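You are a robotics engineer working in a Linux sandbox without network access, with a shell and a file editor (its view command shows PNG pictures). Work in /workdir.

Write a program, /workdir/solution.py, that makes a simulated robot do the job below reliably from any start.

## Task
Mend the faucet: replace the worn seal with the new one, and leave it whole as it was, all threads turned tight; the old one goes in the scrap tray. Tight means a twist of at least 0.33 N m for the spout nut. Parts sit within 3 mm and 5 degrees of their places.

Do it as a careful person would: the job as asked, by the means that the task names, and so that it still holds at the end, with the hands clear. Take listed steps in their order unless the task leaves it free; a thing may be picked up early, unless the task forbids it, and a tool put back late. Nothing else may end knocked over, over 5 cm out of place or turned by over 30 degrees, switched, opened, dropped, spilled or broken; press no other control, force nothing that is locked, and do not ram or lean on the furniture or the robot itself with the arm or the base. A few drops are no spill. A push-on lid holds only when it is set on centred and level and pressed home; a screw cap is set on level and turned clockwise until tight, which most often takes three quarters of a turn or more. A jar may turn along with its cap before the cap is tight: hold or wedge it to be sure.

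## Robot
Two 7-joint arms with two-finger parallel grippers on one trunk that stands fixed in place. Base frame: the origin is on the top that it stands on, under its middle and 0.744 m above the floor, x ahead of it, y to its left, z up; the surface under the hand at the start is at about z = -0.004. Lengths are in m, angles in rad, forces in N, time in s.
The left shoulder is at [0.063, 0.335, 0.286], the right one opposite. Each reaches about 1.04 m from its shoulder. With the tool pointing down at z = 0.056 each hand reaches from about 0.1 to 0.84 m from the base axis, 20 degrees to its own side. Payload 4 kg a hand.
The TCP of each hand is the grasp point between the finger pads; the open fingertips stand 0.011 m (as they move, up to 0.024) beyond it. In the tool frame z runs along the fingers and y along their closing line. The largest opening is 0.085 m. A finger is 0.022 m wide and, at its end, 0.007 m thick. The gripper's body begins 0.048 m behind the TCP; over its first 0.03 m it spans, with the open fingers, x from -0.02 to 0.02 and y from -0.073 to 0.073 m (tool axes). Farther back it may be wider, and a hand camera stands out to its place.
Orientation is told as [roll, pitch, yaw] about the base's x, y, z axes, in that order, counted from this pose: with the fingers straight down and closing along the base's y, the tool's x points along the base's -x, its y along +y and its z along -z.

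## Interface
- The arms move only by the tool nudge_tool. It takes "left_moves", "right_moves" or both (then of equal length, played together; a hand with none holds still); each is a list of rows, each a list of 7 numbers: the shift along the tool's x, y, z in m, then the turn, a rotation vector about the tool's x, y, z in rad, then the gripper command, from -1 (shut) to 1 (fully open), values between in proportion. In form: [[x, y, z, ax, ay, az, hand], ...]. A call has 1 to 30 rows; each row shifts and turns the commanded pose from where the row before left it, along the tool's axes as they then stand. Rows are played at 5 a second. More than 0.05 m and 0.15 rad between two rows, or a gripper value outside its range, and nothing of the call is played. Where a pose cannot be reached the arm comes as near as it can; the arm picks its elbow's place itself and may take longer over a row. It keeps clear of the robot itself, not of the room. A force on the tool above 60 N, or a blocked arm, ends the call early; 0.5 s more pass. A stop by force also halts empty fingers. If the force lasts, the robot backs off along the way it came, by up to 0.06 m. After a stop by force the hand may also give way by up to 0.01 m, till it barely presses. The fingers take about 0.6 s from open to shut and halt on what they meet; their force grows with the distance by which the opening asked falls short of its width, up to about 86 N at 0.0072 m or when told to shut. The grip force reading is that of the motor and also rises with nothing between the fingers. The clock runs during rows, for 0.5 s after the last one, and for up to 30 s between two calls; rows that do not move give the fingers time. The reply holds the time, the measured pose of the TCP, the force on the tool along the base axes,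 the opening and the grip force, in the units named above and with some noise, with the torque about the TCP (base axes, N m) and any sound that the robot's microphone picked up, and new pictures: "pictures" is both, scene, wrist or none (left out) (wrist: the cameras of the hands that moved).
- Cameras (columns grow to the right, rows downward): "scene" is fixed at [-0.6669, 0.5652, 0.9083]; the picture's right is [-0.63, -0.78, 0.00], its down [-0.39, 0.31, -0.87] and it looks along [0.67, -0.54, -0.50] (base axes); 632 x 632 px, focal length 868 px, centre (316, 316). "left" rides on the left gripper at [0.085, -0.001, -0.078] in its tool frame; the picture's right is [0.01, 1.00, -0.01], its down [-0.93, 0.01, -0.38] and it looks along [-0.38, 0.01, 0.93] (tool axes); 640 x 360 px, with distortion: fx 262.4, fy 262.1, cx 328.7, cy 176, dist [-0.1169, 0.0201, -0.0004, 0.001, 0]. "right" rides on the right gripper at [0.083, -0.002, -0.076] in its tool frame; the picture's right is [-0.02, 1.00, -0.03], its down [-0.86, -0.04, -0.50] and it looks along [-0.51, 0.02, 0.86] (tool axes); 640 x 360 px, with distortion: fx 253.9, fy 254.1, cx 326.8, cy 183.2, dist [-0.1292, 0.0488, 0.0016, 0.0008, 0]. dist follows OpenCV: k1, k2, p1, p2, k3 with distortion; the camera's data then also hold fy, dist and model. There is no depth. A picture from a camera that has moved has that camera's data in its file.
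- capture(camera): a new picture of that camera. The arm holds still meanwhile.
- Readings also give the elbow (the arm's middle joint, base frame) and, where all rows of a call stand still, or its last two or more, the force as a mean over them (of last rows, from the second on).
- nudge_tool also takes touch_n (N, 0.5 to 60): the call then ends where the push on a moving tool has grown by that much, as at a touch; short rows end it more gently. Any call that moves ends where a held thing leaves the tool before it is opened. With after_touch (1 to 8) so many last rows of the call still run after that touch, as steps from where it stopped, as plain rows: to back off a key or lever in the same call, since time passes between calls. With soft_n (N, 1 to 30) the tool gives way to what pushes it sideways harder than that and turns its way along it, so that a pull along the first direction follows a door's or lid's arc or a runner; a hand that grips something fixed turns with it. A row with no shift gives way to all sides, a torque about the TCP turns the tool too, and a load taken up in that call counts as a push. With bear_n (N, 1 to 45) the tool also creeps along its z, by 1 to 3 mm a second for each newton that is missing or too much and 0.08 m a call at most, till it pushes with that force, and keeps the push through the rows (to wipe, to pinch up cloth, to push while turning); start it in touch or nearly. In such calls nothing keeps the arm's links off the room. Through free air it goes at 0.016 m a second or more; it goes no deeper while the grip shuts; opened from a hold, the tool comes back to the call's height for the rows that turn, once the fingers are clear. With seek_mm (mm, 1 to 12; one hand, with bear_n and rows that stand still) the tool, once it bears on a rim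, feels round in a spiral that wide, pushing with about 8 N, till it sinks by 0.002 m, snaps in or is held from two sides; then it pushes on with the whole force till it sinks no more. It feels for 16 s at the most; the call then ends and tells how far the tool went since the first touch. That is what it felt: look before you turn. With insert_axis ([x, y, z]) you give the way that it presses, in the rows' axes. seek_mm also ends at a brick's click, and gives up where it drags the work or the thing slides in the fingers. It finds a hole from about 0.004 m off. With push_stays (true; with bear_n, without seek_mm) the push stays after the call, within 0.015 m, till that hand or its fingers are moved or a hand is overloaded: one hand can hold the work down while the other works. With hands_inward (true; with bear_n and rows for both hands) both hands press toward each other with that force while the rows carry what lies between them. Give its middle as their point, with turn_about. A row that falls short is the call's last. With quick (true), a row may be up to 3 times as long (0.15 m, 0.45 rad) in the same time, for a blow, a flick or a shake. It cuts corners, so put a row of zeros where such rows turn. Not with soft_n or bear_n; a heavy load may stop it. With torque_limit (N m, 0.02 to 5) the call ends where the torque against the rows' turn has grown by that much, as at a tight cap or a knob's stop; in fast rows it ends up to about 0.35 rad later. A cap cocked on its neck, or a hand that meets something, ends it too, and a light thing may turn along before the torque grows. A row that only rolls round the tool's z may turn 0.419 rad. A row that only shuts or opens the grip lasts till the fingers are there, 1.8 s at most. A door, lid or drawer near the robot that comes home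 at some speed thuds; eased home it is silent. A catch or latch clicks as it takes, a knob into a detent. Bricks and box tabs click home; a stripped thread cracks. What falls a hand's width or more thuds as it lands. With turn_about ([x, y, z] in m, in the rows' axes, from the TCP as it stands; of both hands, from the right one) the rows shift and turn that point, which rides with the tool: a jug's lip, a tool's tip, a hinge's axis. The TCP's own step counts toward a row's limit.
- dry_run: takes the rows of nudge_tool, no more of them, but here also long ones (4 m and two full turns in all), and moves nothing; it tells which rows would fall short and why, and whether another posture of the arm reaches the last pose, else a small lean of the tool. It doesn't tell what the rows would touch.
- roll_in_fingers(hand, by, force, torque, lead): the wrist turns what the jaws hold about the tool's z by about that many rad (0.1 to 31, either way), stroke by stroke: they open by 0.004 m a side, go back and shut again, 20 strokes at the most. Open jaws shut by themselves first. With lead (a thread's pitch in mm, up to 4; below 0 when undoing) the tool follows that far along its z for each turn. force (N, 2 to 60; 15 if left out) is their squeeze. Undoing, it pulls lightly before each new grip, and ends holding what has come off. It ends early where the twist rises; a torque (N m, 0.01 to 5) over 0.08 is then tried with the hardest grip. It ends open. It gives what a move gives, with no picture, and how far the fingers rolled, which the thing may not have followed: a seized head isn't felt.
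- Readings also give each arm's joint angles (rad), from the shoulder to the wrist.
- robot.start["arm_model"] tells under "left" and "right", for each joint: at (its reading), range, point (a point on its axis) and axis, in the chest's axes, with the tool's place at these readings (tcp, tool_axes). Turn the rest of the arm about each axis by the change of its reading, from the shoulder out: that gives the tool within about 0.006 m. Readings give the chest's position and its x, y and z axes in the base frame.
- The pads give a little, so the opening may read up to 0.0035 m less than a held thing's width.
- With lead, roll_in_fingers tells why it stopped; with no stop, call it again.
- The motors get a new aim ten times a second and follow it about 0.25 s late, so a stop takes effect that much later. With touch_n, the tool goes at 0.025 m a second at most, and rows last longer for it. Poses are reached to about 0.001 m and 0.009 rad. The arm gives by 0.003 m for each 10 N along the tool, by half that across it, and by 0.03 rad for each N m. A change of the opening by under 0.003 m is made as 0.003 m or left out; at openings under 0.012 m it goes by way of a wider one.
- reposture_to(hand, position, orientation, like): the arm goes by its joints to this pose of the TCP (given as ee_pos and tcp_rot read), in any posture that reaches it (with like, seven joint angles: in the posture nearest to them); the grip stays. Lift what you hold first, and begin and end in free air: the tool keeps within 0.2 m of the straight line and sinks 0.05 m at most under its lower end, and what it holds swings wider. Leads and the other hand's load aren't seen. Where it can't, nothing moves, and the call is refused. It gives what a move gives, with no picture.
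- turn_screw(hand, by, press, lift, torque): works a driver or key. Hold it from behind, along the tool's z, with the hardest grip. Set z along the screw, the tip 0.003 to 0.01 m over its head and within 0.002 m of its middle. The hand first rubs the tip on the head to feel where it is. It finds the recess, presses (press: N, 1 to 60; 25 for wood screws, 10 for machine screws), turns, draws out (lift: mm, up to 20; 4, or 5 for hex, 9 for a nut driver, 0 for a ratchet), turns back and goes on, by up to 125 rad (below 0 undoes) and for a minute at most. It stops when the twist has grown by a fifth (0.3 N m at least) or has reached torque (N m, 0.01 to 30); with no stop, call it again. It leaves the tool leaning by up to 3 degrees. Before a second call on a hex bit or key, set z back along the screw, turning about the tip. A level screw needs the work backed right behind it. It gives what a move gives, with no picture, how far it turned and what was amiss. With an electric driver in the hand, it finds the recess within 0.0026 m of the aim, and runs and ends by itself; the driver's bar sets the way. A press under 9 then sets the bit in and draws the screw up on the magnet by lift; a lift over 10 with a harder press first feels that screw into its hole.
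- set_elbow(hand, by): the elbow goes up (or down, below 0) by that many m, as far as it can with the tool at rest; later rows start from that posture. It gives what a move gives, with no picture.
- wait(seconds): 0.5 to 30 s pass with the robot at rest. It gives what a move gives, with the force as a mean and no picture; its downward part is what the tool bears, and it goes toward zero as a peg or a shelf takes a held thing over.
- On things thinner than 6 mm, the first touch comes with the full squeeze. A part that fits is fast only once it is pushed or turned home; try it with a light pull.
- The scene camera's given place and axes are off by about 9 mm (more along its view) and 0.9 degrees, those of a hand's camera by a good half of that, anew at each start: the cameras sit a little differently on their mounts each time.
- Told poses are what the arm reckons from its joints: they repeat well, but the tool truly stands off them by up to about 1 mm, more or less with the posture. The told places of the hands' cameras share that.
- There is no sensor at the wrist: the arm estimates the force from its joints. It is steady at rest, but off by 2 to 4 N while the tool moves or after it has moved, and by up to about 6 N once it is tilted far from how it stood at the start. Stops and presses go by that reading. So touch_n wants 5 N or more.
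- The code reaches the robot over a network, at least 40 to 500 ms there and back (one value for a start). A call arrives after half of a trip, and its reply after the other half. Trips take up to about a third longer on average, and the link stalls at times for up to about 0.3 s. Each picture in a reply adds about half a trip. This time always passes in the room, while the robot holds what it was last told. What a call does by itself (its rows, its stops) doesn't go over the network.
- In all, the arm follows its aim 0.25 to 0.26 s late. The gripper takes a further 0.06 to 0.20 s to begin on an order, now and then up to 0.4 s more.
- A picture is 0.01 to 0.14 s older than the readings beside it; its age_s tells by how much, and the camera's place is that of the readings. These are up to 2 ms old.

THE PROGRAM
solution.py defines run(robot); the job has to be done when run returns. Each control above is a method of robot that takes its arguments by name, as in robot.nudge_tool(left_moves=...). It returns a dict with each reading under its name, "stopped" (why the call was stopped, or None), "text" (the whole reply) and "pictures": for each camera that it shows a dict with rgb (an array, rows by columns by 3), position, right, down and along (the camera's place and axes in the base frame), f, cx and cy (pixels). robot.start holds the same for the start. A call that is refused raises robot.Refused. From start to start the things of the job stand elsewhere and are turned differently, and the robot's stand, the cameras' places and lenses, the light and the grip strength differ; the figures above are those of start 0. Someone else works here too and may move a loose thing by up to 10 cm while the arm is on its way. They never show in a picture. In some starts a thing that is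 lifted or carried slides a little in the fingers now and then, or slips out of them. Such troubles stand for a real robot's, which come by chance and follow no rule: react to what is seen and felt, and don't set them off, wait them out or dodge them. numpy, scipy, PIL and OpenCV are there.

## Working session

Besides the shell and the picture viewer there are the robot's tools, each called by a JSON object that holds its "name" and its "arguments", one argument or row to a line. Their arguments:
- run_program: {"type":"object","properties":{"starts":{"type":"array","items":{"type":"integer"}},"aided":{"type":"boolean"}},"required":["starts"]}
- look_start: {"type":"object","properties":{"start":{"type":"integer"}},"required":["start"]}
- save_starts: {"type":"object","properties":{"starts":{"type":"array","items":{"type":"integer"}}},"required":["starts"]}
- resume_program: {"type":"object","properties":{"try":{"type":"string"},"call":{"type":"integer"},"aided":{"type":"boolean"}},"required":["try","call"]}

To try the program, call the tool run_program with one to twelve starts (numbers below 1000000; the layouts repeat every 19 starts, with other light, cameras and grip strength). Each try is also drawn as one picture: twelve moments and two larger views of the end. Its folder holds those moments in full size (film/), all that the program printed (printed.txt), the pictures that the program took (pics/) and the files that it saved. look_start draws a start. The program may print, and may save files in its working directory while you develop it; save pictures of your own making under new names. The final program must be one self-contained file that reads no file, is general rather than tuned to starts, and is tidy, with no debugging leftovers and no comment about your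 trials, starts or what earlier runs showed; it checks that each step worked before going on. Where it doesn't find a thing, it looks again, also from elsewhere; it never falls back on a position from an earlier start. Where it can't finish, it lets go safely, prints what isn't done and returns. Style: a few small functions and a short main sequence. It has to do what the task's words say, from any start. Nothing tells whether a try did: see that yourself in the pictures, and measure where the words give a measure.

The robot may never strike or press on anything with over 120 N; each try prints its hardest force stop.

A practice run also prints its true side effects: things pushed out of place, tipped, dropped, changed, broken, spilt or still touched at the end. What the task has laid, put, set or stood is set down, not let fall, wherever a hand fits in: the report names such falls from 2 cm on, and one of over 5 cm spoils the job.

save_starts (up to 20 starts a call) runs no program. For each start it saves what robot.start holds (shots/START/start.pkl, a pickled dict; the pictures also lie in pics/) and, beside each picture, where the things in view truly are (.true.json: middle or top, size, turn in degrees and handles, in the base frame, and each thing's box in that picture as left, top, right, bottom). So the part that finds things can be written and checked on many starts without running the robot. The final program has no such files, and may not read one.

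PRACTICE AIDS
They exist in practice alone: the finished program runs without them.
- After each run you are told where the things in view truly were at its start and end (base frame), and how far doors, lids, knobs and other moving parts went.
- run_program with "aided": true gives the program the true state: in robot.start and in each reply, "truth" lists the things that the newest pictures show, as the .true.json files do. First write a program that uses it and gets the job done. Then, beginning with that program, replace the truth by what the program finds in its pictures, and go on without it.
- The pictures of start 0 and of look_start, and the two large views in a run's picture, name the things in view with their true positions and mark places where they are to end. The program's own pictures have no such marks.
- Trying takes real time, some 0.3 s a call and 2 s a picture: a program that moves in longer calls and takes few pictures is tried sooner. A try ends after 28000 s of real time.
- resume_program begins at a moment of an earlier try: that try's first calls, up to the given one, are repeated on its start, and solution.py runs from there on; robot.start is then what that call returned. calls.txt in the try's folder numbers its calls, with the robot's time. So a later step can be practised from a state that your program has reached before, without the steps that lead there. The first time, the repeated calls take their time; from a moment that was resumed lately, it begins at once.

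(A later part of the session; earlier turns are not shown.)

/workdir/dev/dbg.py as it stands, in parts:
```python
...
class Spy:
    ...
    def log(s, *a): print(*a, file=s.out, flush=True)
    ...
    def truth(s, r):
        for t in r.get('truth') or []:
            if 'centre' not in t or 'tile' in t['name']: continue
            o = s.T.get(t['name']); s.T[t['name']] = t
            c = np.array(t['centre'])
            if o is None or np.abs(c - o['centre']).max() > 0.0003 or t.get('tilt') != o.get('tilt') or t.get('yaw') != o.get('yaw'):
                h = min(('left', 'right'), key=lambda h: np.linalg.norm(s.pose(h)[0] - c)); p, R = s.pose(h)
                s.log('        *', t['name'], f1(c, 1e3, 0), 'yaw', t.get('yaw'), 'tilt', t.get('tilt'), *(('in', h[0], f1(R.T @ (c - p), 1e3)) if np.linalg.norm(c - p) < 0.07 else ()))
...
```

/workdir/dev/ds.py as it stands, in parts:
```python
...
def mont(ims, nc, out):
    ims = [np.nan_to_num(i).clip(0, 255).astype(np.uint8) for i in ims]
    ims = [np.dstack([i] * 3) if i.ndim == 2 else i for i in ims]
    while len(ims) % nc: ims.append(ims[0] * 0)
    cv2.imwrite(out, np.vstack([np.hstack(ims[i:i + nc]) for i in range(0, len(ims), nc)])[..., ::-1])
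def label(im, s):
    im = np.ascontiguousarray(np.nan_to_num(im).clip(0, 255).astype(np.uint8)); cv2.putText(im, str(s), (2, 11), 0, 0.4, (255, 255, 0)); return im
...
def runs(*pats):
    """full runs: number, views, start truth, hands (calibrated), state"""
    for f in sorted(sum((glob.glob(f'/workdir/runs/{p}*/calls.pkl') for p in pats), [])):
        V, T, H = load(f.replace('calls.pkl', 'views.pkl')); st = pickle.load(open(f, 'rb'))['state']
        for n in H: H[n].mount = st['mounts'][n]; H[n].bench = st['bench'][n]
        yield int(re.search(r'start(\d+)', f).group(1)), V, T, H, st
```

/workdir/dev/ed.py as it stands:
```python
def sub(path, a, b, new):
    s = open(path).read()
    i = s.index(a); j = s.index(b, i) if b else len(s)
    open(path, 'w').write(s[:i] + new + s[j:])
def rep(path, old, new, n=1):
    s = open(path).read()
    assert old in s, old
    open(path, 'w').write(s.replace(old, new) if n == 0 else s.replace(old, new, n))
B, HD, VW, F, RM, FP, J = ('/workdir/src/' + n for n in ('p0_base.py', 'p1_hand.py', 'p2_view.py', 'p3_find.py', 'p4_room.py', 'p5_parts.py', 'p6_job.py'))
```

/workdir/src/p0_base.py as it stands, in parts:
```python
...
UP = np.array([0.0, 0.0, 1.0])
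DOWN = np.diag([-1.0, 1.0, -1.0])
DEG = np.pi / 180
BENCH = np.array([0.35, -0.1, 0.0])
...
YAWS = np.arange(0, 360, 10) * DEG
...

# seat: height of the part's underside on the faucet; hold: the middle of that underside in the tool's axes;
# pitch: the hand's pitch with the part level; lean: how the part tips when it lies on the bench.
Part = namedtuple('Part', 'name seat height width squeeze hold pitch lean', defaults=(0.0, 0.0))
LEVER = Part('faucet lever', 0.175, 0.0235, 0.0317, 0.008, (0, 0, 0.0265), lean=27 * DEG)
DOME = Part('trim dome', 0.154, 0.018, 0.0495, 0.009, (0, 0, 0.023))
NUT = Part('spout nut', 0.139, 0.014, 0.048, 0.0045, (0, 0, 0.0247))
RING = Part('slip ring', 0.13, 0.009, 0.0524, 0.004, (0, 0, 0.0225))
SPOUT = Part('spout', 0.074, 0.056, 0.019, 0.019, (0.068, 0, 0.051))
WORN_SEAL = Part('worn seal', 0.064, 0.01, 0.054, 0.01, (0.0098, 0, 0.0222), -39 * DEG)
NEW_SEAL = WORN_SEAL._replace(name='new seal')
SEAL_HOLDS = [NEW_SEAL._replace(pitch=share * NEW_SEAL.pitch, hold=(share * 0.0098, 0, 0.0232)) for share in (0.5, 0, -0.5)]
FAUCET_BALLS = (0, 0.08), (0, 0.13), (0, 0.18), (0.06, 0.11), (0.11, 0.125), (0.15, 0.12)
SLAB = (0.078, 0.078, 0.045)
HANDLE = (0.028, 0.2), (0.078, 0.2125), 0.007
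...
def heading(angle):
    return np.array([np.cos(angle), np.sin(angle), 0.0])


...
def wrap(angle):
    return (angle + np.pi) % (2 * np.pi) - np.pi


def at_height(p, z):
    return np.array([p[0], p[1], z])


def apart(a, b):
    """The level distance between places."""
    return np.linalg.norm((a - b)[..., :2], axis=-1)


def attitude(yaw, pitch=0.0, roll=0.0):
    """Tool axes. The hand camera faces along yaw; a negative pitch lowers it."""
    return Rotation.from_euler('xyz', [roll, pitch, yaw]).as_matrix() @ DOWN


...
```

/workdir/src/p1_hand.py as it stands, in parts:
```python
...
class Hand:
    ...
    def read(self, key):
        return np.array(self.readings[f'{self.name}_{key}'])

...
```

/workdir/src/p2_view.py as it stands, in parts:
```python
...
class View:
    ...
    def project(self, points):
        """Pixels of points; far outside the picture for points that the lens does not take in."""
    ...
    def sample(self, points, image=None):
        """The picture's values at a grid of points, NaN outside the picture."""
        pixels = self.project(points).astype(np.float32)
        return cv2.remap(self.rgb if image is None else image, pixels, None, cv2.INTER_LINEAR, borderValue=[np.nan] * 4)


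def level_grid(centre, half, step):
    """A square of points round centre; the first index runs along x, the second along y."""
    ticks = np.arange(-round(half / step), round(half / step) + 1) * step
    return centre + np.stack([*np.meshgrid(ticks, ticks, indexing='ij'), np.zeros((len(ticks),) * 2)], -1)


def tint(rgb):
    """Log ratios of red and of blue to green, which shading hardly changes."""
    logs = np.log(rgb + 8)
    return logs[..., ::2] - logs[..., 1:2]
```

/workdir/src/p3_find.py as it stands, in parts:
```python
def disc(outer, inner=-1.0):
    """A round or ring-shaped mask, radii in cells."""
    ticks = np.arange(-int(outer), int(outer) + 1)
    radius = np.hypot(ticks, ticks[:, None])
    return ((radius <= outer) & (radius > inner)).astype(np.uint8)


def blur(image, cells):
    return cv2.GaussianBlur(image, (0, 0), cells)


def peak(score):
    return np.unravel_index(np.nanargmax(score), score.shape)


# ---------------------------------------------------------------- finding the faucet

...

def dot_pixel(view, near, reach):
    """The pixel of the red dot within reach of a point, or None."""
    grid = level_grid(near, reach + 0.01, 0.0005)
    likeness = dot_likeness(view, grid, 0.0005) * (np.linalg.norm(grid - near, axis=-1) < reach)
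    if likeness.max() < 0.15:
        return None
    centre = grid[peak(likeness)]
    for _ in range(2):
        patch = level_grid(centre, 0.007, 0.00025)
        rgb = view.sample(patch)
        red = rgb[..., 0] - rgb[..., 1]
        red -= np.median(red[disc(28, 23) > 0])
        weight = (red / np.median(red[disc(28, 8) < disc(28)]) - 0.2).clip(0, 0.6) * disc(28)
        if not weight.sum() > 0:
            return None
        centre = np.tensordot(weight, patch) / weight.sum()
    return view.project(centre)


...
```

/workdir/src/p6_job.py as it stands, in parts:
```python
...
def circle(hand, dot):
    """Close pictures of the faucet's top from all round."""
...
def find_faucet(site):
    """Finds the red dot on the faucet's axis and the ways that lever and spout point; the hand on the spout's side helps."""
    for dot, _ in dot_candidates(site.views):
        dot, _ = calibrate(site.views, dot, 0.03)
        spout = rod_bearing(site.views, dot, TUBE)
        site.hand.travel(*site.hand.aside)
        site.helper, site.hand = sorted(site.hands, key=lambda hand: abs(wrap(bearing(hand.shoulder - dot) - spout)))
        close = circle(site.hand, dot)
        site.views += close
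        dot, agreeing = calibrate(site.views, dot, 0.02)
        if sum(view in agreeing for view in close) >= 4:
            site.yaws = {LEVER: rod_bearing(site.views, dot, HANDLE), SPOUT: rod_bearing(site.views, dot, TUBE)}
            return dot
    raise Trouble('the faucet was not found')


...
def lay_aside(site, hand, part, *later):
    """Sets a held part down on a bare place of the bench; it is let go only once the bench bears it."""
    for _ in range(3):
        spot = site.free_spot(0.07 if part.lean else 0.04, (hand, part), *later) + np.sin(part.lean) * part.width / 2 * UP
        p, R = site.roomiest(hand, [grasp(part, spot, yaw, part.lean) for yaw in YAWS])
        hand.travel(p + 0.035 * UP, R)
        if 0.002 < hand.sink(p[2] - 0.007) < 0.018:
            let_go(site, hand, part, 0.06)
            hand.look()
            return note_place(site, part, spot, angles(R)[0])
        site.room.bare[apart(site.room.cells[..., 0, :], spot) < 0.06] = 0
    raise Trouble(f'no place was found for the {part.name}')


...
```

View /workdir/v/a.png

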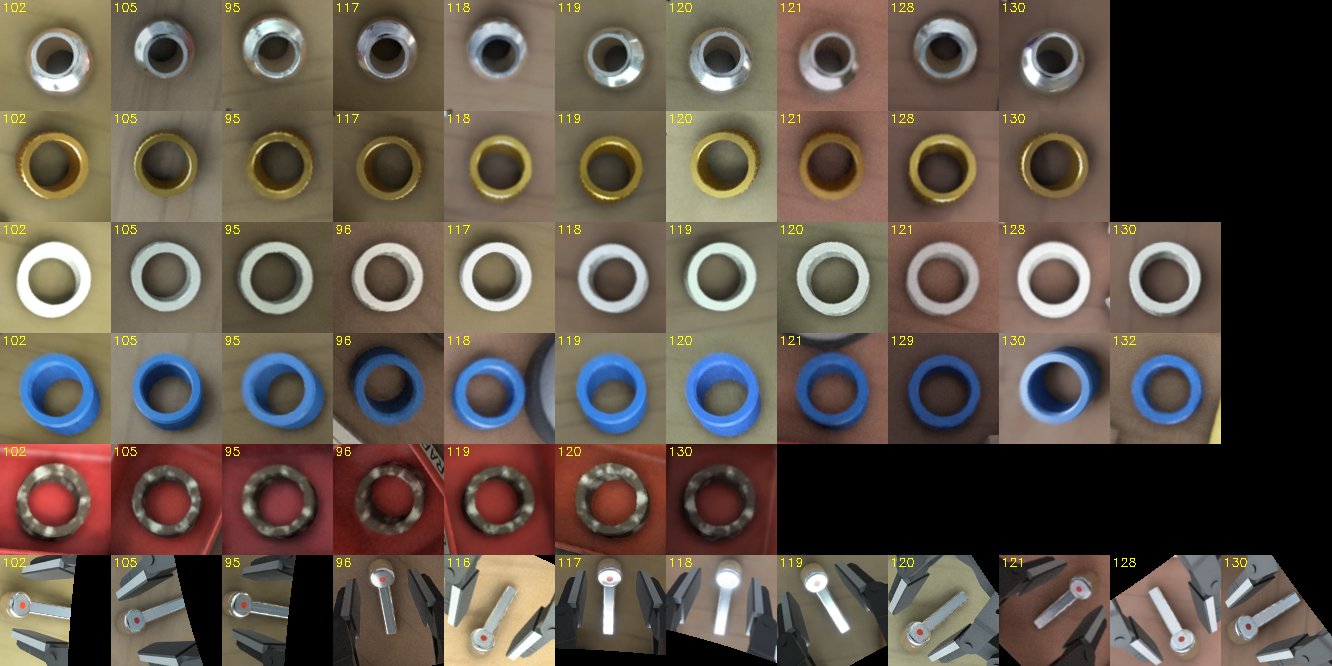

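```bash
cd /workdir && cat > src/p5_parts.py <<'EOF'


# ---------------------------------------------------------------- finding loose things

def rim(radius, height):
    """Points of a level circle, each with its normal."""
    return [(radius * heading(a) + height * UP, heading(a)) for a in np.arange(24) * 15 * DEG]


def outline(part):
    """The edges by which a part is known from above, counted from the middle of its underside."""
    edges = [rim(radius, part.height) for radius in part.rims]
    if part is LEVER:
        (near, low), (far, high), half = HANDLE
        for side in 1, -1:
            edges.append([(p, (0, side, 0)) for p in np.linspace((near, side * half, low - part.seat), (far, side * half, high - part.seat), 24)])
    return np.array(edges)


def outline_likeness(view, part, scale, places, yaw, width):
    """How clearly the picture shows all edges of a part, and its colour, at each of some places."""
    points, normals = np.moveaxis(outline(part).reshape(-1, 2, 3) @ (attitude(yaw, part.lean) @ DOWN).T, 1, 0)
    points = places[:, None] + scale * points
    logs = np.log(view.rgb + 20)
    across, along = (np.linalg.norm(view.sample(points + width * way, logs) - view.sample(points - width * way, logs), axis=-1)
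                     for way in (normals, np.cross(normals, UP)))
    edges = np.nan_to_num(np.sqrt(across) - np.sqrt(along)).reshape(len(places), -1, 24).mean(2)
    face = places[:, None] + scale * np.array(rim(np.mean(part.rims), part.height))[:, 0]
    blue = np.median(np.nan_to_num(tint(view.sample(face))[..., 1]), axis=1)
    return edges.clip(0).prod(1) ** (1 / edges.shape[1]) * (part.blue[0] < blue) * (blue < part.blue[1])


def match(view, part, scale, places, yaws):
    """The likeness, place and yaw of the best match among some places and yaws, refined."""
    for width in 0.002, 0.001, 0.001:
        scores = np.array([outline_likeness(view, part, scale, places, yaw, width) for yaw in yaws])
        i, j = peak(scores)
        place, yaw = places[j], yaws[i]
        places = level_grid(place, 1.5 * width, width / 5).reshape(-1, 3)
        yaws = yaw + np.arange(-4, 5) * width * 10 if part.lean else [yaw]
    return scores.max(), place, yaw


def red_rectangles(view):
    """Middles and long directions of the tray-sized red patches in a picture."""
    grid = level_grid(BENCH + 0.015 * UP, 0.66, 0.003)
    red, blue = np.moveaxis(tint(view.sample(grid)), -1, 0)
    mask = cv2.morphologyEx((red > 0.5).astype(np.uint8), cv2.MORPH_CLOSE, disc(2))
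    for contour in cv2.findContours(mask, cv2.RETR_EXTERNAL, cv2.CHAIN_APPROX_SIMPLE)[0]:
        (column, row), sides, angle = cv2.minAreaRect(contour)
        short, long = 0.003 * np.sort(sides)
        if 0.06 < short < 0.115 and 0.08 < long < 0.14 and cv2.contourArea(cv2.convexHull(contour)) > 0.84 * np.prod(sides):
            yield grid[round(row), round(column)], (90 * (sides[0] > sides[1]) - angle) * DEG


def blue_rings(views):
    """Places where most pictures agree on a blue ring on the bench, best first."""
    grid = level_grid(BENCH + 0.004 * UP, 0.66, 0.002)
    kernel = disc(13, 9) / disc(13, 9).sum() - disc(5) / disc(5).sum() - disc(20, 17) / disc(20, 17).sum()
    masks = ((tint(view.sample(grid)) @ [-1, 1] > 0.45).astype(np.float32) for view in views)
    votes = sum(cv2.dilate(cv2.filter2D(mask, -1, kernel).clip(0) ** 2, disc(3)) for mask in masks)
    return best_places(grid, blur(votes, 2))
EOF
python3 - <<'EOF'
exec(open('/workdir/dev/ed.py').read())
sub(B, '# seat: height', 'SEAL_HOLDS', '''# seat: height of the part's underside on the faucet; hold: the middle of that underside in the tool's axes;
# rims: radii of the edges of its top; blue: the range of its blue tint;
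# pitch: the hand's pitch with the part level; lean: how the part tips when it lies on the bench.
Part = namedtuple('Part', 'name seat height width squeeze hold rims blue pitch lean', defaults=(0.0, 0.0))
LEVER = Part('faucet lever', 0.175, 0.0235, 0.0317, 0.008, (0, 0, 0.0265), (0.012,), (-2, 2), lean=27 * DEG)
DOME = Part('trim dome', 0.154, 0.018, 0.0495, 0.009, (0, 0, 0.023), (0.0135, 0.0165), (-0.3, 0.3))
NUT = Part('spout nut', 0.139, 0.014, 0.048, 0.0045, (0, 0, 0.0247), (0.0175, 0.024), (-3, -0.4))
RING = Part('slip ring', 0.13, 0.009, 0.0524, 0.004, (0, 0, 0.0225), (0.0185, 0.0265), (-0.3, 0.2))
SPOUT = Part('spout', 0.074, 0.056, 0.019, 0.019, (0.068, 0, 0.051), (0.02, 0.025), (-0.3, 0.3))
WORN_SEAL = Part('worn seal', 0.064, 0.01, 0.054, 0.01, (0.0098, 0, 0.0222), (0.019, 0.027), (-0.6, 0.2), -39 * DEG)
NEW_SEAL = WORN_SEAL._replace(name='new seal', blue=(0.15, 3))
''')
sub(F, '    for _ in range(3):\n        place = grid[peak(votes)]', 'def dot_pixel', '''    return best_places(grid, votes)


''')
rep(F, '''# ---------------------------------------------------------------- finding the faucet''', '''def best_places(grid, votes):
    for _ in range(3):
        place = grid[peak(votes)]
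        best_places.votes = votes.max()
        yield place
        votes[apart(grid, place) < 0.05] = 0


# ---------------------------------------------------------------- finding the faucet''')
rep(J, 'for dot, _ in dot_candidates', 'for dot in dot_candidates')
EOF
cat > dev/t5.py <<'EOF'
exec(open('/workdir/dev/ds.py').read())
PARTS = dict(dome=DOME, nut=NUT, ring=RING, seal=NEW_SEAL, worn=WORN_SEAL, lever=LEVER)
prof = {k: [] for k in PARTS}; tints = {k: [] for k in PARTS}
rs = np.arange(0.009, 0.030, 0.0005)
for n, V, T, H, st in runs('024', '025'):
    for v in V:
        k = 'worn' if v.tag == 'scrap/look' else v.tag.split(':')[-1]
        if k not in PARTS or not v.tag.startswith(('lay_aside', 'pick_up', 'scrap', 'lay_out')): continue
        part = PARTS[k]; t = v.truth[part.name]; s = st['scale']
        if not -0.02 < t['centre'][2] < 0.03: continue
        p = at_height(t['centre'], st['foot'][2] + (0.003 if k == 'worn' else 0.007 if k == 'lever' else 0)); yaw = (t['yaw'] + 90) * DEG
        if k == 'lever': p -= 0.039 * s * heading(yaw)
        sc, p, yaw = match(v, part, s, level_grid(p, 0.006, 0.002).reshape(-1, 3), [yaw])
        prof[k].append([outline_likeness(v, part._replace(rims=(r,), blue=(-9, 9)), s, p[None], yaw, 0.0007)[0] for r in rs])
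        tints[k].append(np.median(tint(v.sample(p + s * np.array(rim(np.mean(part.rims), part.height))[None, :, 0]))[0], axis=0))
for k in prof:
    m = np.mean(prof[k], 0); pk = [i for i in range(1, len(m) - 1) if m[i] > m[i - 1] and m[i] > m[i + 1] and m[i] > 0.1]
    print(k, len(prof[k]), [(round(1e3 * (rs[i] + 0.0005 * 0.5 * (m[i-1] - m[i+1]) / (m[i-1] - 2 * m[i] + m[i+1])), 1).item(), round(m[i], 2).item()) for i in pk], np.min(tints[k], 0), np.max(tints[k], 0))
EOF
python3 dev/t5.py
```

```text
dome 15 [(13.3, 0.800000011920929), (16.8, 0.4099999964237213), (25.5, 0.1899999976158142), (26.4, 0.1899999976158142)] [-0.108  0.005] [0.017 0.103]
nut 17 [(12.2, 0.15000000596046448), (18.2, 0.6700000166893005), (24.1, 0.4099999964237213), (27.6, 0.14000000059604645)] [ 0.068 -0.856] [ 0.242 -0.537]
ring 18 [(12.2, 0.14000000059604645), (15.0, 0.27000001072883606), (18.7, 0.699999988079071), (26.4, 0.6899999976158142)] [-0.088 -0.065] [0.033 0.025]
seal 14 [(18.7, 0.550000011920929), (26.8, 0.46000000834465027)] [-0.756  0.235] [-0.231  0.541]
worn 7 [(13.0, 0.17000000178813934), (18.8, 0.44999998807907104), (26.8, 0.46000000834465027)] [ 0.039 -0.175] [ 0.141 -0.071]
lever 17 [(12.2, 0.25), (14.6, 0.18000000715255737)] [ 0.011 -0.283] [ 0.24  -0.006]
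```

```bash
cd /workdir && sed -i 's/(0.0135, 0.0165)/(0.0133, 0.0168)/; s/(0.0175, 0.024)/(0.0182, 0.0241)/; s/(0.0185, 0.0265)/(0.0187, 0.0264)/; s/(0.019, 0.027)/(0.0187, 0.0268)/; s/(0.012,), (-2, 2)/(0.0122,), (-0.45, 0.3)/; s/(-3, -0.4)/(-3, -0.3)/; s/blue=(0.15, 3)/blue=(0.12, 3)/' src/p0_base.py && cat > dev/t6.py <<'EOF'
exec(open('/workdir/dev/ds.py').read())
import time
PARTS = dict(dome=DOME, nut=NUT, ring=RING, seal=NEW_SEAL, worn=WORN_SEAL, lever=LEVER)
res = {k: [] for k in PARTS}
only = sys.argv[1].split(',')
for n, V, T, H, st in runs(*sys.argv[2:]):
    for v in V:
        k = 'worn' if v.tag == 'scrap/look' else v.tag.split(':')[-1]
        if k not in only or not v.tag.startswith(('lay_aside', 'pick_up', 'scrap', 'lay_out')): continue
        part = PARTS[k]; t = v.truth[part.name]; s = st['scale']
        if not -0.02 < t['centre'][2] < 0.03: continue
        p = at_height(t['centre'], st['foot'][2] + (0.003 if k == 'worn' else 0.007 if k == 'lever' else 0)); yaw = (t['yaw'] + 90) * DEG
        if k == 'lever': p -= 0.039 * s * heading(yaw)
        t0 = time.time()
        g = level_grid(p + [0.0113, -0.02, 0], 0.13, 0.002).reshape(-1, 3); yaws = YAWS if part.lean else [0]
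        sc, q, y = match(v, part, s, g[apart(g, p) < 0.012], yaws)
        fs, fq, _ = match(v, part, s, g[apart(g, p) > 0.012], yaws)
        what = min(v.truth.values(), key=lambda t: apart(np.array(t['centre']), fq))
        res[k].append(f"{n}:{sc:.2f}/{fs:.2f}" + (what['name'].split()[0][0] if apart(np.array(what['centre']), fq) < 0.01 else '') + f" {apart(q, p)*1e3:.1f}" + (f" {wrap(y - yaw)/DEG:.0f}d a{(q-p)@heading(yaw)*1e3:.1f}" if part.lean else ''))
for k in only: print(k, ' | '.join(res[k]))
print(time.time() - t0)
EOF
time python3 dev/t6.py dome,nut,ring,seal,worn,lever 024 025
```

```text
dome 102:0.59/0.22 0.6 | 105:0.72/0.26t 0.6 | 95:0.63/0.28 0.5 | 95:0.63/0.26 0.7 | 117:0.62/0.25 1.2 | 118:0.60/0.26t 1.1 | 119:0.69/0.26 0.9 | 119:0.70/0.28 0.9 | 120:0.61/0.22 0.2 | 120:0.61/0.23 0.9 | 121:0.67/0.18 0.5 | 121:0.63/0.17 0.4 | 128:0.66/0.43n 0.2 | 130:0.76/0.20 0.4 | 130:0.68/0.25 0.5
nut 102:0.60/0.32s 0.6 | 102:0.57/0.31s 0.3 | 105:0.56/0.00 1.0 | 105:0.54/0.00 1.4 | 95:0.52/0.32s 1.0 | 95:0.55/0.33s 1.0 | 117:0.62/0.25s 1.3 | 118:0.64/0.05 1.0 | 119:0.61/0.10 0.9 | 119:0.62/0.08 1.2 | 120:0.57/0.34s 1.9 | 120:0.59/0.35s 2.0 | 121:0.48/0.09 0.7 | 121:0.50/0.11 0.6 | 128:0.73/0.00 1.2 | 130:0.65/0.00 0.5 | 130:0.61/0.00 1.1
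ring 102:0.66/0.22s 1.0 | 102:0.69/0.23s 1.4 | 105:0.83/0.32s 0.4 | 105:0.82/0.29s 0.6 | 95:0.90/0.31s 0.8 | 95:0.91/0.30w 0.9 | 96:0.80/0.29s 0.4 | 117:0.84/0.34s 1.2 | 118:0.77/0.32s 1.7 | 119:0.86/0.23s 0.8 | 119:0.84/0.35s 0.6 | 120:0.78/0.26s 0.9 | 120:0.78/0.27s 0.5 | 121:0.74/0.27s 0.8 | 121:0.76/0.26s 0.3 | 128:0.76/0.24s 1.0 | 130:0.82/0.29s 0.7 | 130:0.85/0.30s 0.5
seal 102:0.59/0.28 1.2 | 105:0.64/0.32n 0.5 | 95:0.64/0.29n 0.4 | 96:0.59/0.31n 0.6 | 118:0.57/0.56n 7.8 | 118:0.60/0.60n 7.4 | 119:0.58/0.29n 0.4 | 120:0.53/0.24 1.8 | 121:0.58/0.00 0.7 | 121:0.53/0.29n 0.5 | 121:0.52/0.28n 0.4 | 129:0.64/0.00 1.9 | 130:0.65/0.32n 0.6 | 132:0.61/0.00 1.1
worn 102:0.52/0.24t 1.0 | 105:0.56/0.23s 0.7 | 95:0.47/0.28 1.0 | 96:0.48/0.24s 1.2 | 119:0.52/0.30w 1.0 | 120:0.48/0.20 0.9 | 130:0.47/0.28s 0.7
lever 102:0.41/0.33 5.2 -1d a-5.0 | 105:0.43/0.34 5.6 -2d a-5.1 | 95:0.52/0.40 2.6 1d a-2.6 | 95:0.53/0.40 3.0 1d a-2.9 | 96:0.58/0.24 1.0 1d a-0.3 | 116:0.32/0.30 6.1 1d a-6.1 | 117:0.70/0.50 0.9 0d a-0.3 | 118:0.50/0.17 0.2 1d a-0.1 | 119:0.65/0.32 0.4 -0d a-0.1 | 119:0.61/0.39 0.4 -0d a-0.1 | 120:0.40/0.28 1.5 0d a0.2 | 120:0.37/0.31 5.2 2d a-5.1 | 121:0.52/0.27 0.4 0d a0.3 | 121:0.55/0.31 0.7 1d a0.7 | 128:0.54/0.35 1.6 1d a-0.5 | 130:0.52/0.35 5.5 1d a-5.5 | 130:0.55/0.38 5.7 1d a-5.7
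0.27277636528015137
real	4m11.214s
user	4m6.404s
sys	0m21.100s
```

```bash
cd /workdir && cat > dev/t7.py <<'EOF'
exec(open('/workdir/dev/ds.py').read())
ims = []
for n, V, T, H, st in runs('024', '025'):
    for v in V:
        if v.tag != 'lay_aside/look:lever': continue
        t = v.truth[LEVER.name]; s = st['scale']; yaw = (t['yaw'] + 90) * DEG
        p = at_height(t['centre'], st['foot'][2] + 0.007) - 0.039 * s * heading(yaw)
        M = attitude(yaw, LEVER.lean) @ DOWN
        pts = np.array([(0, 0, 0.0235), (0.0122, 0, 0.0235), (-0.0122, 0, 0.0235), (0, 0.0122, 0.0235), (0.028, 0.007, 0.025), (0.078, 0.007, 0.0375), (0.078, -0.007, 0.0375), (0.082, 0, 0.041)])
        px = v.project(p + s * pts @ M.T); c = np.round(px[0]).astype(int) - [36, 50]
        im = cv2.resize(cv2.copyMakeBorder(v.rgb, 0, 200, 0, 0, 0)[c[1]:c[1] + 170, c[0]:c[0] + 72], None, fx=2.5, fy=2.5, interpolation=cv2.INTER_CUBIC).clip(0, 255).astype(np.uint8)
        for q in px: cv2.circle(im, tuple(int(round(x)) for x in (q - c + 0.5) * 2.5 - 0.5), 1, (0, 255, 0), -1)
        ims.append(label(im, n))
mont([ims[i] for i in (0, 1, 3, 4, 6, 8, 11)], 7, '/workdir/v/a.png')
EOF
python3 dev/t7.py
```

```text
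(no output)
```

View /workdir/v/a.png

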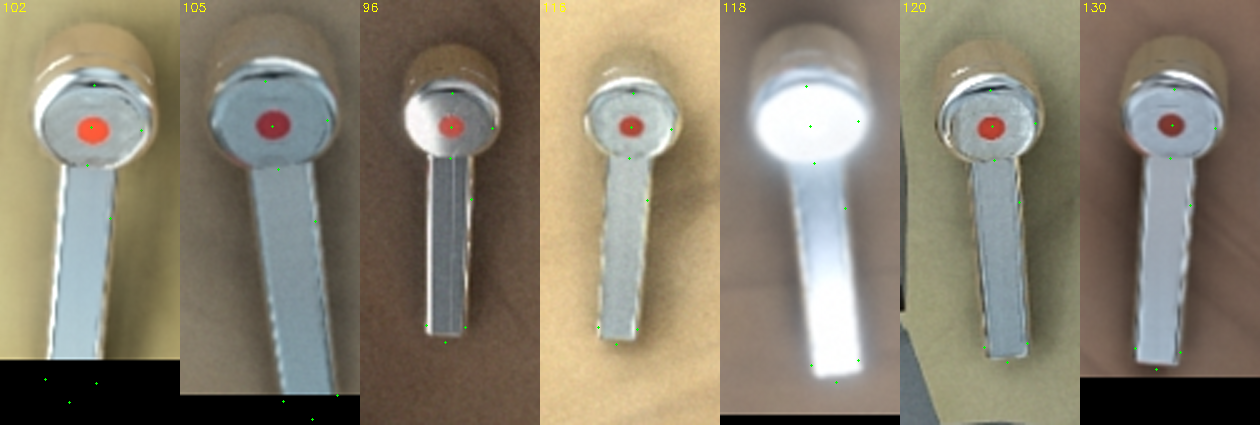

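```bash
cd /workdir && ls && wc -l src/*.py dev/*.py && cat src/p0_base.py src/p1_hand.py
```

```text
__pycache__
dev
old
pics
runs
shots
solution.py
src
start0
v
   92 src/p0_base.py
  121 src/p1_hand.py
   46 src/p2_view.py
   96 src/p3_find.py
   61 src/p4_room.py
   62 src/p5_parts.py
  424 src/p6_job.py
   28 dev/belief.py
   11 dev/cheat.py
   82 dev/dbg.py
   41 dev/ds.py
   21 dev/e1.py
   24 dev/e10.py
   33 dev/e11.py
   24 dev/e12.py
   34 dev/e13.py
   33 dev/e2.py
   27 dev/e3.py
   21 dev/e4.py
   34 dev/e5.py
   32 dev/e6.py
   30 dev/e7.py
   41 dev/e8.py
   33 dev/e9.py
    9 dev/ed.py
   22 dev/events.py
   96 dev/lib0.py
   16 dev/mont.py
   37 dev/s1.py
   15 dev/t1.py
   31 dev/t2.py
   11 dev/t3.py
   18 dev/t4.py
   18 dev/t5.py
   21 dev/t6.py
   14 dev/t7.py
   13 dev/vw.py
 1772 total
"""Mend the faucet: strip it, swap the worn seal for the new one and build it up again."""
from collections import namedtuple

import cv2
import numpy as np
from scipy import ndimage, optimize
from scipy.spatial.distance import cdist
from scipy.spatial.transform import Rotation

UP = np.array([0.0, 0.0, 1.0])
DOWN = np.diag([-1.0, 1.0, -1.0])
DEG = np.pi / 180
BENCH = np.array([0.35, -0.1, 0.0])
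DOT_Z = 0.1985
CELL = 0.01
HIGH = 0.37
OVER_STEM = 0.2
LEAD = 0.0015 / (2 * np.pi)
YAWS = np.arange(0, 360, 10) * DEG
UPPER_ARM, FOREARM, WRIST = 0.42, 0.314, 0.31
JOINTS_FROM = np.array([-2.6, -0.15, -3, 0.35, -2.8, 0.15, -2.85])
JOINTS_TO = np.array([2.6, 2.1, 3, 2.45, 2.8, 2.0, 2.85])
HAND_BALLS = np.array([[0, 0.055, -0.05, 0.022], [0, -0.055, -0.05, 0.022], [0, 0.035, -0.08, 0.035], [0, -0.035, -0.08, 0.035],
                       [0, 0.045, -0.01, 0.015], [0, -0.045, -0.01, 0.015], [-0.04, 0, -0.08, 0.025], [0.08, 0, -0.085, 0.03],
                       *([0, 0, -z, 0.05] for z in (0.14, 0.2, 0.26, 0.31))])

# seat: height of the part's underside on the faucet; hold: the middle of that underside in the tool's axes;
# rims: radii of the edges of its top; blue: the range of its blue tint;
# pitch: the hand's pitch with the part level; lean: how the part tips when it lies on the bench.
Part = namedtuple('Part', 'name seat height width squeeze hold rims blue pitch lean', defaults=(0.0, 0.0))
LEVER = Part('faucet lever', 0.175, 0.0235, 0.0317, 0.008, (0, 0, 0.0265), (0.0122,), (-0.45, 0.3), lean=27 * DEG)
DOME = Part('trim dome', 0.154, 0.018, 0.0495, 0.009, (0, 0, 0.023), (0.0133, 0.0168), (-0.3, 0.3))
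NUT = Part('spout nut', 0.139, 0.014, 0.048, 0.0045, (0, 0, 0.0247), (0.0182, 0.0241), (-3, -0.3))
RING = Part('slip ring', 0.13, 0.009, 0.0524, 0.004, (0, 0, 0.0225), (0.0187, 0.0264), (-0.3, 0.2))
SPOUT = Part('spout', 0.074, 0.056, 0.019, 0.019, (0.068, 0, 0.051), (0.02, 0.025), (-0.3, 0.3))
WORN_SEAL = Part('worn seal', 0.064, 0.01, 0.054, 0.01, (0.0098, 0, 0.0222), (0.0187, 0.0268), (-0.6, 0.2), -39 * DEG)
NEW_SEAL = WORN_SEAL._replace(name='new seal', blue=(0.12, 3))
SEAL_HOLDS = [NEW_SEAL._replace(pitch=share * NEW_SEAL.pitch, hold=(share * 0.0098, 0, 0.0232)) for share in (0.5, 0, -0.5)]
FAUCET_BALLS = (0, 0.08), (0, 0.13), (0, 0.18), (0.06, 0.11), (0.11, 0.125), (0.15, 0.12)
SLAB = (0.078, 0.078, 0.045)
HANDLE = (0.028, 0.2), (0.078, 0.2125), 0.007
TUBE = (0.045, 0.109), (0.12, 0.14), 0.0092


class Trouble(Exception):
    """A step that could not be done."""


# ---------------------------------------------------------------- geometry

def heading(angle):
    return np.array([np.cos(angle), np.sin(angle), 0.0])


def bearing(v):
    return np.arctan2(v[..., 1], v[..., 0])


def wrap(angle):
    return (angle + np.pi) % (2 * np.pi) - np.pi


def at_height(p, z):
    return np.array([p[0], p[1], z])


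def apart(a, b):
    """The level distance between places."""
    return np.linalg.norm((a - b)[..., :2], axis=-1)


def attitude(yaw, pitch=0.0, roll=0.0):
    """Tool axes. The hand camera faces along yaw; a negative pitch lowers it."""
    return Rotation.from_euler('xyz', [roll, pitch, yaw]).as_matrix() @ DOWN


def angles(R):
    """Yaw, pitch and roll of the tool axes R."""
    return Rotation.from_matrix(R @ DOWN).as_euler('xyz')[::-1]


def turned(R, turn):
    return R @ Rotation.from_rotvec(turn).as_matrix()


def turn_between(R, S):
    return Rotation.from_matrix(R.T @ S).as_rotvec()


def fingertip(gap):
    """How far the fingertips stand beyond the TCP at this opening."""
    return 0.011 + 0.05715 * (np.sqrt(1 - (gap / 0.1143 - 0.094) ** 2) - 0.759)


# ---------------------------------------------------------------- arms

class Hand:
    """One arm: its readings, its commanded pose (p, R) and its moves."""

    def __init__(self, robot, name, readings):
        self.robot, self.name, self.readings = robot, name, readings
        self.side = 1 if name == 'left' else -1
        self.shoulder = np.array([0.06, 0.33 * self.side, 0.286])
        self.aside = np.array([0.36, 0.48 * self.side, 0.45]), attitude(-self.side * 90 * DEG, 10 * DEG)
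        self.opening = 0.085
        self.mount = np.zeros(6)
        self.p, self.R = self.measured()

    def read(self, key):
        return np.array(self.readings[f'{self.name}_{key}'])

    def measured(self):
        return self.read('ee_pos'), attitude(*self.read('tcp_rot')[::-1])

    def note(self, reply):
        self.readings.update(reply)

    def look(self):
        return View(self, self.robot.capture(camera=self.name)['pictures'][self.name])

    def joints(self, p, R):
        """The joint angles that give a pose with the elbow straight up."""
        mirror = np.diag([1, -self.side, 1])
        wrist = (p - WRIST * R[:, 2] - self.shoulder) @ mirror
        bend = np.arccos(np.clip(((wrist ** 2).sum(-1) - UPPER_ARM ** 2 - FOREARM ** 2) / (2 * UPPER_ARM * FOREARM), -1, 1))
        lean = np.arctan2(apart(wrist, 0), wrist[..., 2]) - np.arctan2(np.sin(bend), UPPER_ARM / FOREARM + np.cos(bend))
        rest = mirror @ R.T @ mirror @ Rotation.from_euler('yz', np.transpose([lean + bend, bearing(wrist)])).as_matrix()
        return np.transpose([bearing(wrist), lean, 0 * lean, bend, -bearing(rest[..., 2, :]), np.arccos(rest[..., 2, 2]), bearing(rest[..., 2])])

    def ease(self, p, R):
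        """How far the joints are from their ends at a pose, in rad; below 0 it is out of reach."""
        q = self.joints(p, R)
        return np.minimum(q - JOINTS_FROM, JOINTS_TO - q).min(-1)

    def route(self, p, R, height):
        """Poses up to a height, round the arm's base and down to a pose; the hand winds the way that its last joint can go."""
        def coordinates(p, R):
            wrist = p - WRIST * R[:, 2] - self.shoulder
            return np.array([np.hypot(*wrist[:2]), bearing(wrist), p[2], *angles(R)])

        def pose(u):
            R = attitude(*u[3:])
            return at_height(self.shoulder + u[0] * heading(u[1]) + WRIST * R[:, 2], u[2]), R

        a, b = coordinates(self.p, self.R), coordinates(p, R)
        b[3] = a[3] + wrap(b[3] - a[3])
        twists = np.unwrap([self.read('joint angles')[6]] + [self.joints(*pose(u))[6] for u in np.linspace(a, b, 9)])
        b[3] += self.side * (twists[-1] - wrap(twists[-1]))
        corners = [a, *(np.array([min(u[0], 0.59), u[1], max(u[2], height), u[3], 0, 0]) for u in (a, b) if height), b]
        poses = []
        for a, b in zip(corners, corners[1:]):
            length = 8 * np.linalg.norm(np.diff([pose(u)[0] for u in np.linspace(a, b, 9)], axis=0), axis=1).max()
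            count = 1 + int(max(length / 0.04, np.abs(b[3:] - a[3:]).sum() / 0.145))
            poses += [pose(u) for u in np.linspace(a, b, count + 1)[1:]] + [pose(b)]
        return poses

    def straight(self, p, step):
        count = 1 + int(np.linalg.norm(p - self.p) / step)
        return [(q, self.R) for q in np.linspace(self.p, p, count + 1)[1:]]

    def play(self, poses, **options):
        """Goes through closely spaced poses; gives the reason if the robot stopped early."""
        for first in range(0, len(poses), 30):
            rows = []
            for p, R in poses[first:first + 30]:
                row = np.round([*(self.R.T @ (p - self.p)), *turn_between(self.R, R), self.opening / 0.0425 - 1], 4)
                self.p, self.R = self.p + self.R @ row[:3], turned(self.R, row[3:6])
                rows.append(row.tolist())
            self.note(self.robot.nudge_tool(**{self.name + '_moves': rows}, **options))
            stop = self.readings['stopped'] or next((key for key in self.readings if 'out of reach' in key), None)
            if stop:
                p, R = self.measured()
                self.p, self.R = (at_height(self.p, p[2]), self.R) if "row's line" in stop else (p, R)
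                return stop
        return None

    def fly(self, poses, **options):
        """A move through free air, after which the measured pose corrects the commanded one."""
        if stop := self.play(poses, **options):
            raise Trouble(stop)
        p, R = self.measured()
        self.p, self.R = self.p + 0.3 * (p - self.p), turned(self.R, 0.1 * turn_between(self.R, R))

    def travel(self, p, R, height=HIGH):
        self.fly(self.route(p, R, height))

    def line(self, p, step=0.015, **options):
        self.fly(self.straight(p, step), **options)

    def sink(self, z, force=7, step=0.003):
        """Goes down towards a height until the push has grown by that force; gives how far over it the hand came to rest."""
        stop = self.play(self.straight(at_height(self.p, z), step), touch_n=force)
        short = self.measured()[0][2] - z
        if not stop and short > 0.0015:
            self.play([(self.p + short * UP, self.R)])
        return short

    def helix(self, angle, p):
        """Poses that turn clockwise about the fingers on the way to a place."""
        shares = np.linspace(0, 1, 2 + int(abs(angle) / 0.4))[1:]
        return [(self.p + share * (p - self.p), turned(self.R, share * angle * UP)) for share in shares]

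    def jaws(self, opening):
        self.opening = float(np.clip(opening, 0, 0.085))
        self.play([(self.p, self.R)])
        return self.read('finger_gap')

    def unwind(self):
        """Takes the arm aside by its joints, into the posture that all routes start from."""
        p, R = self.aside
        self.note(self.robot.reposture_to(hand=self.name, position=p.tolist(), orientation=angles(R)[::-1].tolist(), like=self.joints(p, R).tolist()))
        self.p, self.R = self.measured()
```

```bash
cd /workdir && cat src/p2_view.py src/p3_find.py
```

```text
# ---------------------------------------------------------------- pictures

class View:
    """A hand camera's picture and where it was taken from."""

    def __init__(self, hand, picture):
        self.hand, self.rgb = hand, picture['rgb'].astype(np.float32)
        self.focal = np.array([picture['f'], picture.get('fy', picture['f'])])
        self.middle = np.array([picture['cx'], picture['cy']])
        self.lens = picture.get('dist', np.zeros(5))
        self.told = np.array(picture['position']), np.column_stack([picture[k] for k in ('right', 'down', 'along')])

    def camera(self):
        place, axes = self.told
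        return place + axes @ self.hand.mount[:3], axes @ Rotation.from_rotvec(self.hand.mount[3:]).as_matrix()

    def project(self, points):
        """Pixels of points; far outside the picture for points that the lens does not take in."""
        place, axes = self.camera()
        x, y, z = np.moveaxis((points - place) @ axes, -1, 0)
        x, y = x / np.maximum(z, 1e-4), y / np.maximum(z, 1e-4)
        k1, k2, p1, p2, k3 = self.lens
        r2 = x * x + y * y
        gain = 1 + r2 * (k1 + r2 * (k2 + r2 * k3)) + 2 * (p1 * y + p2 * x)
        pixels = np.stack([x * gain + p2 * r2, y * gain + p1 * r2], -1) * self.focal + self.middle
        seen = (r2 < 6) & (1 + r2 * (3 * k1 + r2 * (5 * k2 + 7 * r2 * k3)) > 0.2)
        return np.where(seen[..., None], pixels, -9999)

    def sample(self, points, image=None):
        """The picture's values at a grid of points, NaN outside the picture."""
        pixels = self.project(points).astype(np.float32)
        return cv2.remap(self.rgb if image is None else image, pixels, None, cv2.INTER_LINEAR, borderValue=[np.nan] * 4)


def level_grid(centre, half, step):
    """A square of points round centre; the first index runs along x, the second along y."""
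    ticks = np.arange(-round(half / step), round(half / step) + 1) * step
    return centre + np.stack([*np.meshgrid(ticks, ticks, indexing='ij'), np.zeros((len(ticks),) * 2)], -1)


def tint(rgb):
    """Log ratios of red and of blue to green, which shading hardly changes."""
    logs = np.log(rgb + 8)
    return logs[..., ::2] - logs[..., 1:2]


def disc(outer, inner=-1.0):
    """A round or ring-shaped mask, radii in cells."""
    ticks = np.arange(-int(outer), int(outer) + 1)
    radius = np.hypot(ticks, ticks[:, None])
    return ((radius <= outer) & (radius > inner)).astype(np.uint8)


def blur(image, cells):
    return cv2.GaussianBlur(image, (0, 0), cells)


def peak(score):
    return np.unravel_index(np.nanargmax(score), score.shape)


def best_places(grid, votes):
    for _ in range(3):
        place = grid[peak(votes)]
        best_places.votes = votes.max()
        yield place
        votes[apart(grid, place) < 0.05] = 0


# ---------------------------------------------------------------- finding the faucet

def dot_likeness(view, grid, step):
    """How much each point of a level grid looks like the lever's red dot on its grey hub."""
    red, blue = np.moveaxis(np.nan_to_num(tint(view.sample(grid))), -1, 0)
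    coloured = blur(np.maximum(red, np.abs(blue) - 0.1), 0.0015 / step)
    return blur(red, 0.0015 / step) - cv2.dilate(coloured, disc(0.009 / step, 0.007 / step))


def dot_candidates(views):
    """Places where most pictures agree on a red dot at the lever's height, best first."""
    grid = level_grid(at_height(BENCH, 0.192), 0.5, 0.0015)
    votes = sum(blur(cv2.dilate(dot_likeness(v, grid, 0.0015).clip(0.1, 0.4) - 0.1, disc(10)), 5) for v in views)
    return best_places(grid, votes)


def dot_pixel(view, near, reach):
    """The pixel of the red dot within reach of a point, or None."""
    grid = level_grid(near, reach + 0.01, 0.0005)
    likeness = dot_likeness(view, grid, 0.0005) * (np.linalg.norm(grid - near, axis=-1) < reach)
    if likeness.max() < 0.15:
        return None
    centre = grid[peak(likeness)]
    for _ in range(2):
        patch = level_grid(centre, 0.007, 0.00025)
        rgb = view.sample(patch)
        red = rgb[..., 0] - rgb[..., 1]
        red -= np.median(red[disc(28, 23) > 0])
        weight = (red / np.median(red[disc(28, 8) < disc(28)]) - 0.2).clip(0, 0.6) * disc(28)
        if not weight.sum() > 0:
            return None
        centre = np.tensordot(weight, patch) / weight.sum()
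    return view.project(centre)


def calibrate(views, dot, reach):
    """Fits the dot's place and the cameras' true seats on the hands; gives the dot and the views that agree."""
    seen = [(view, pixel) for view in views if (pixel := dot_pixel(view, dot, reach)) is not None]
    hands = list(dict.fromkeys(view.hand for view in views))

    def misses(x):
        for hand, mount in zip(hands, x[3:].reshape(-1, 6)):
            hand.mount = mount * ([0.004] * 3 + [0.007] * 3)
        return [(view.project(dot + 0.02 * x[:3]) - pixel) / 0.5 for view, pixel in seen]

    fit = optimize.least_squares(lambda x: np.concatenate([np.arcsinh(np.ravel(misses(x)) / 2) * 2, x]), np.zeros(3 + 6 * len(hands)))
    calibrate.m = misses(fit.x)
    return dot + 0.02 * fit.x[:3], [view for (view, _), miss in zip(seen, misses(fit.x)) if np.linalg.norm(miss) < 5]


def rod_likeness(view, roots, ends, radius):
    """How clearly the picture shows both sides of each of some straight rods."""
    line = roots[:, None] + (ends - roots)[:, None] * np.linspace(0, 1, 24)[:, None]
    across = np.cross((ends - roots)[:, None], line - view.camera()[0])
    across /= np.linalg.norm(across, axis=-1, keepdims=True)
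    sides = []
    for side in across, -across:
        step = view.sample(line + (radius + 0.001) * side) - view.sample(line + (radius - 0.001) * side)
        sides.append(np.linalg.norm(step.reshape(len(line), 3, 8, 3).mean(2), axis=-1))
    return np.nan_to_num((sides[0] * sides[1]) ** 0.25).mean(1)


def rod_bearing(views, dot, rod, scale=0.97):
    """The direction in which the lever or the spout leaves the faucet's axis."""
    (near, low), (far, high), radius = rod
    bearings = np.arange(0, 360, 0.25) * DEG
    out = np.array([heading(b) for b in bearings])
    roots, ends = (dot + scale * (r * out + (z - DOT_Z) * UP) for r, z in ((near, low), (far, high)))
    score = ndimage.gaussian_filter1d(sum(rod_likeness(v, roots, ends, scale * radius) for v in views), 4, mode='wrap')
    rod_bearing.score = score
    return bearings[score.argmax()]
```

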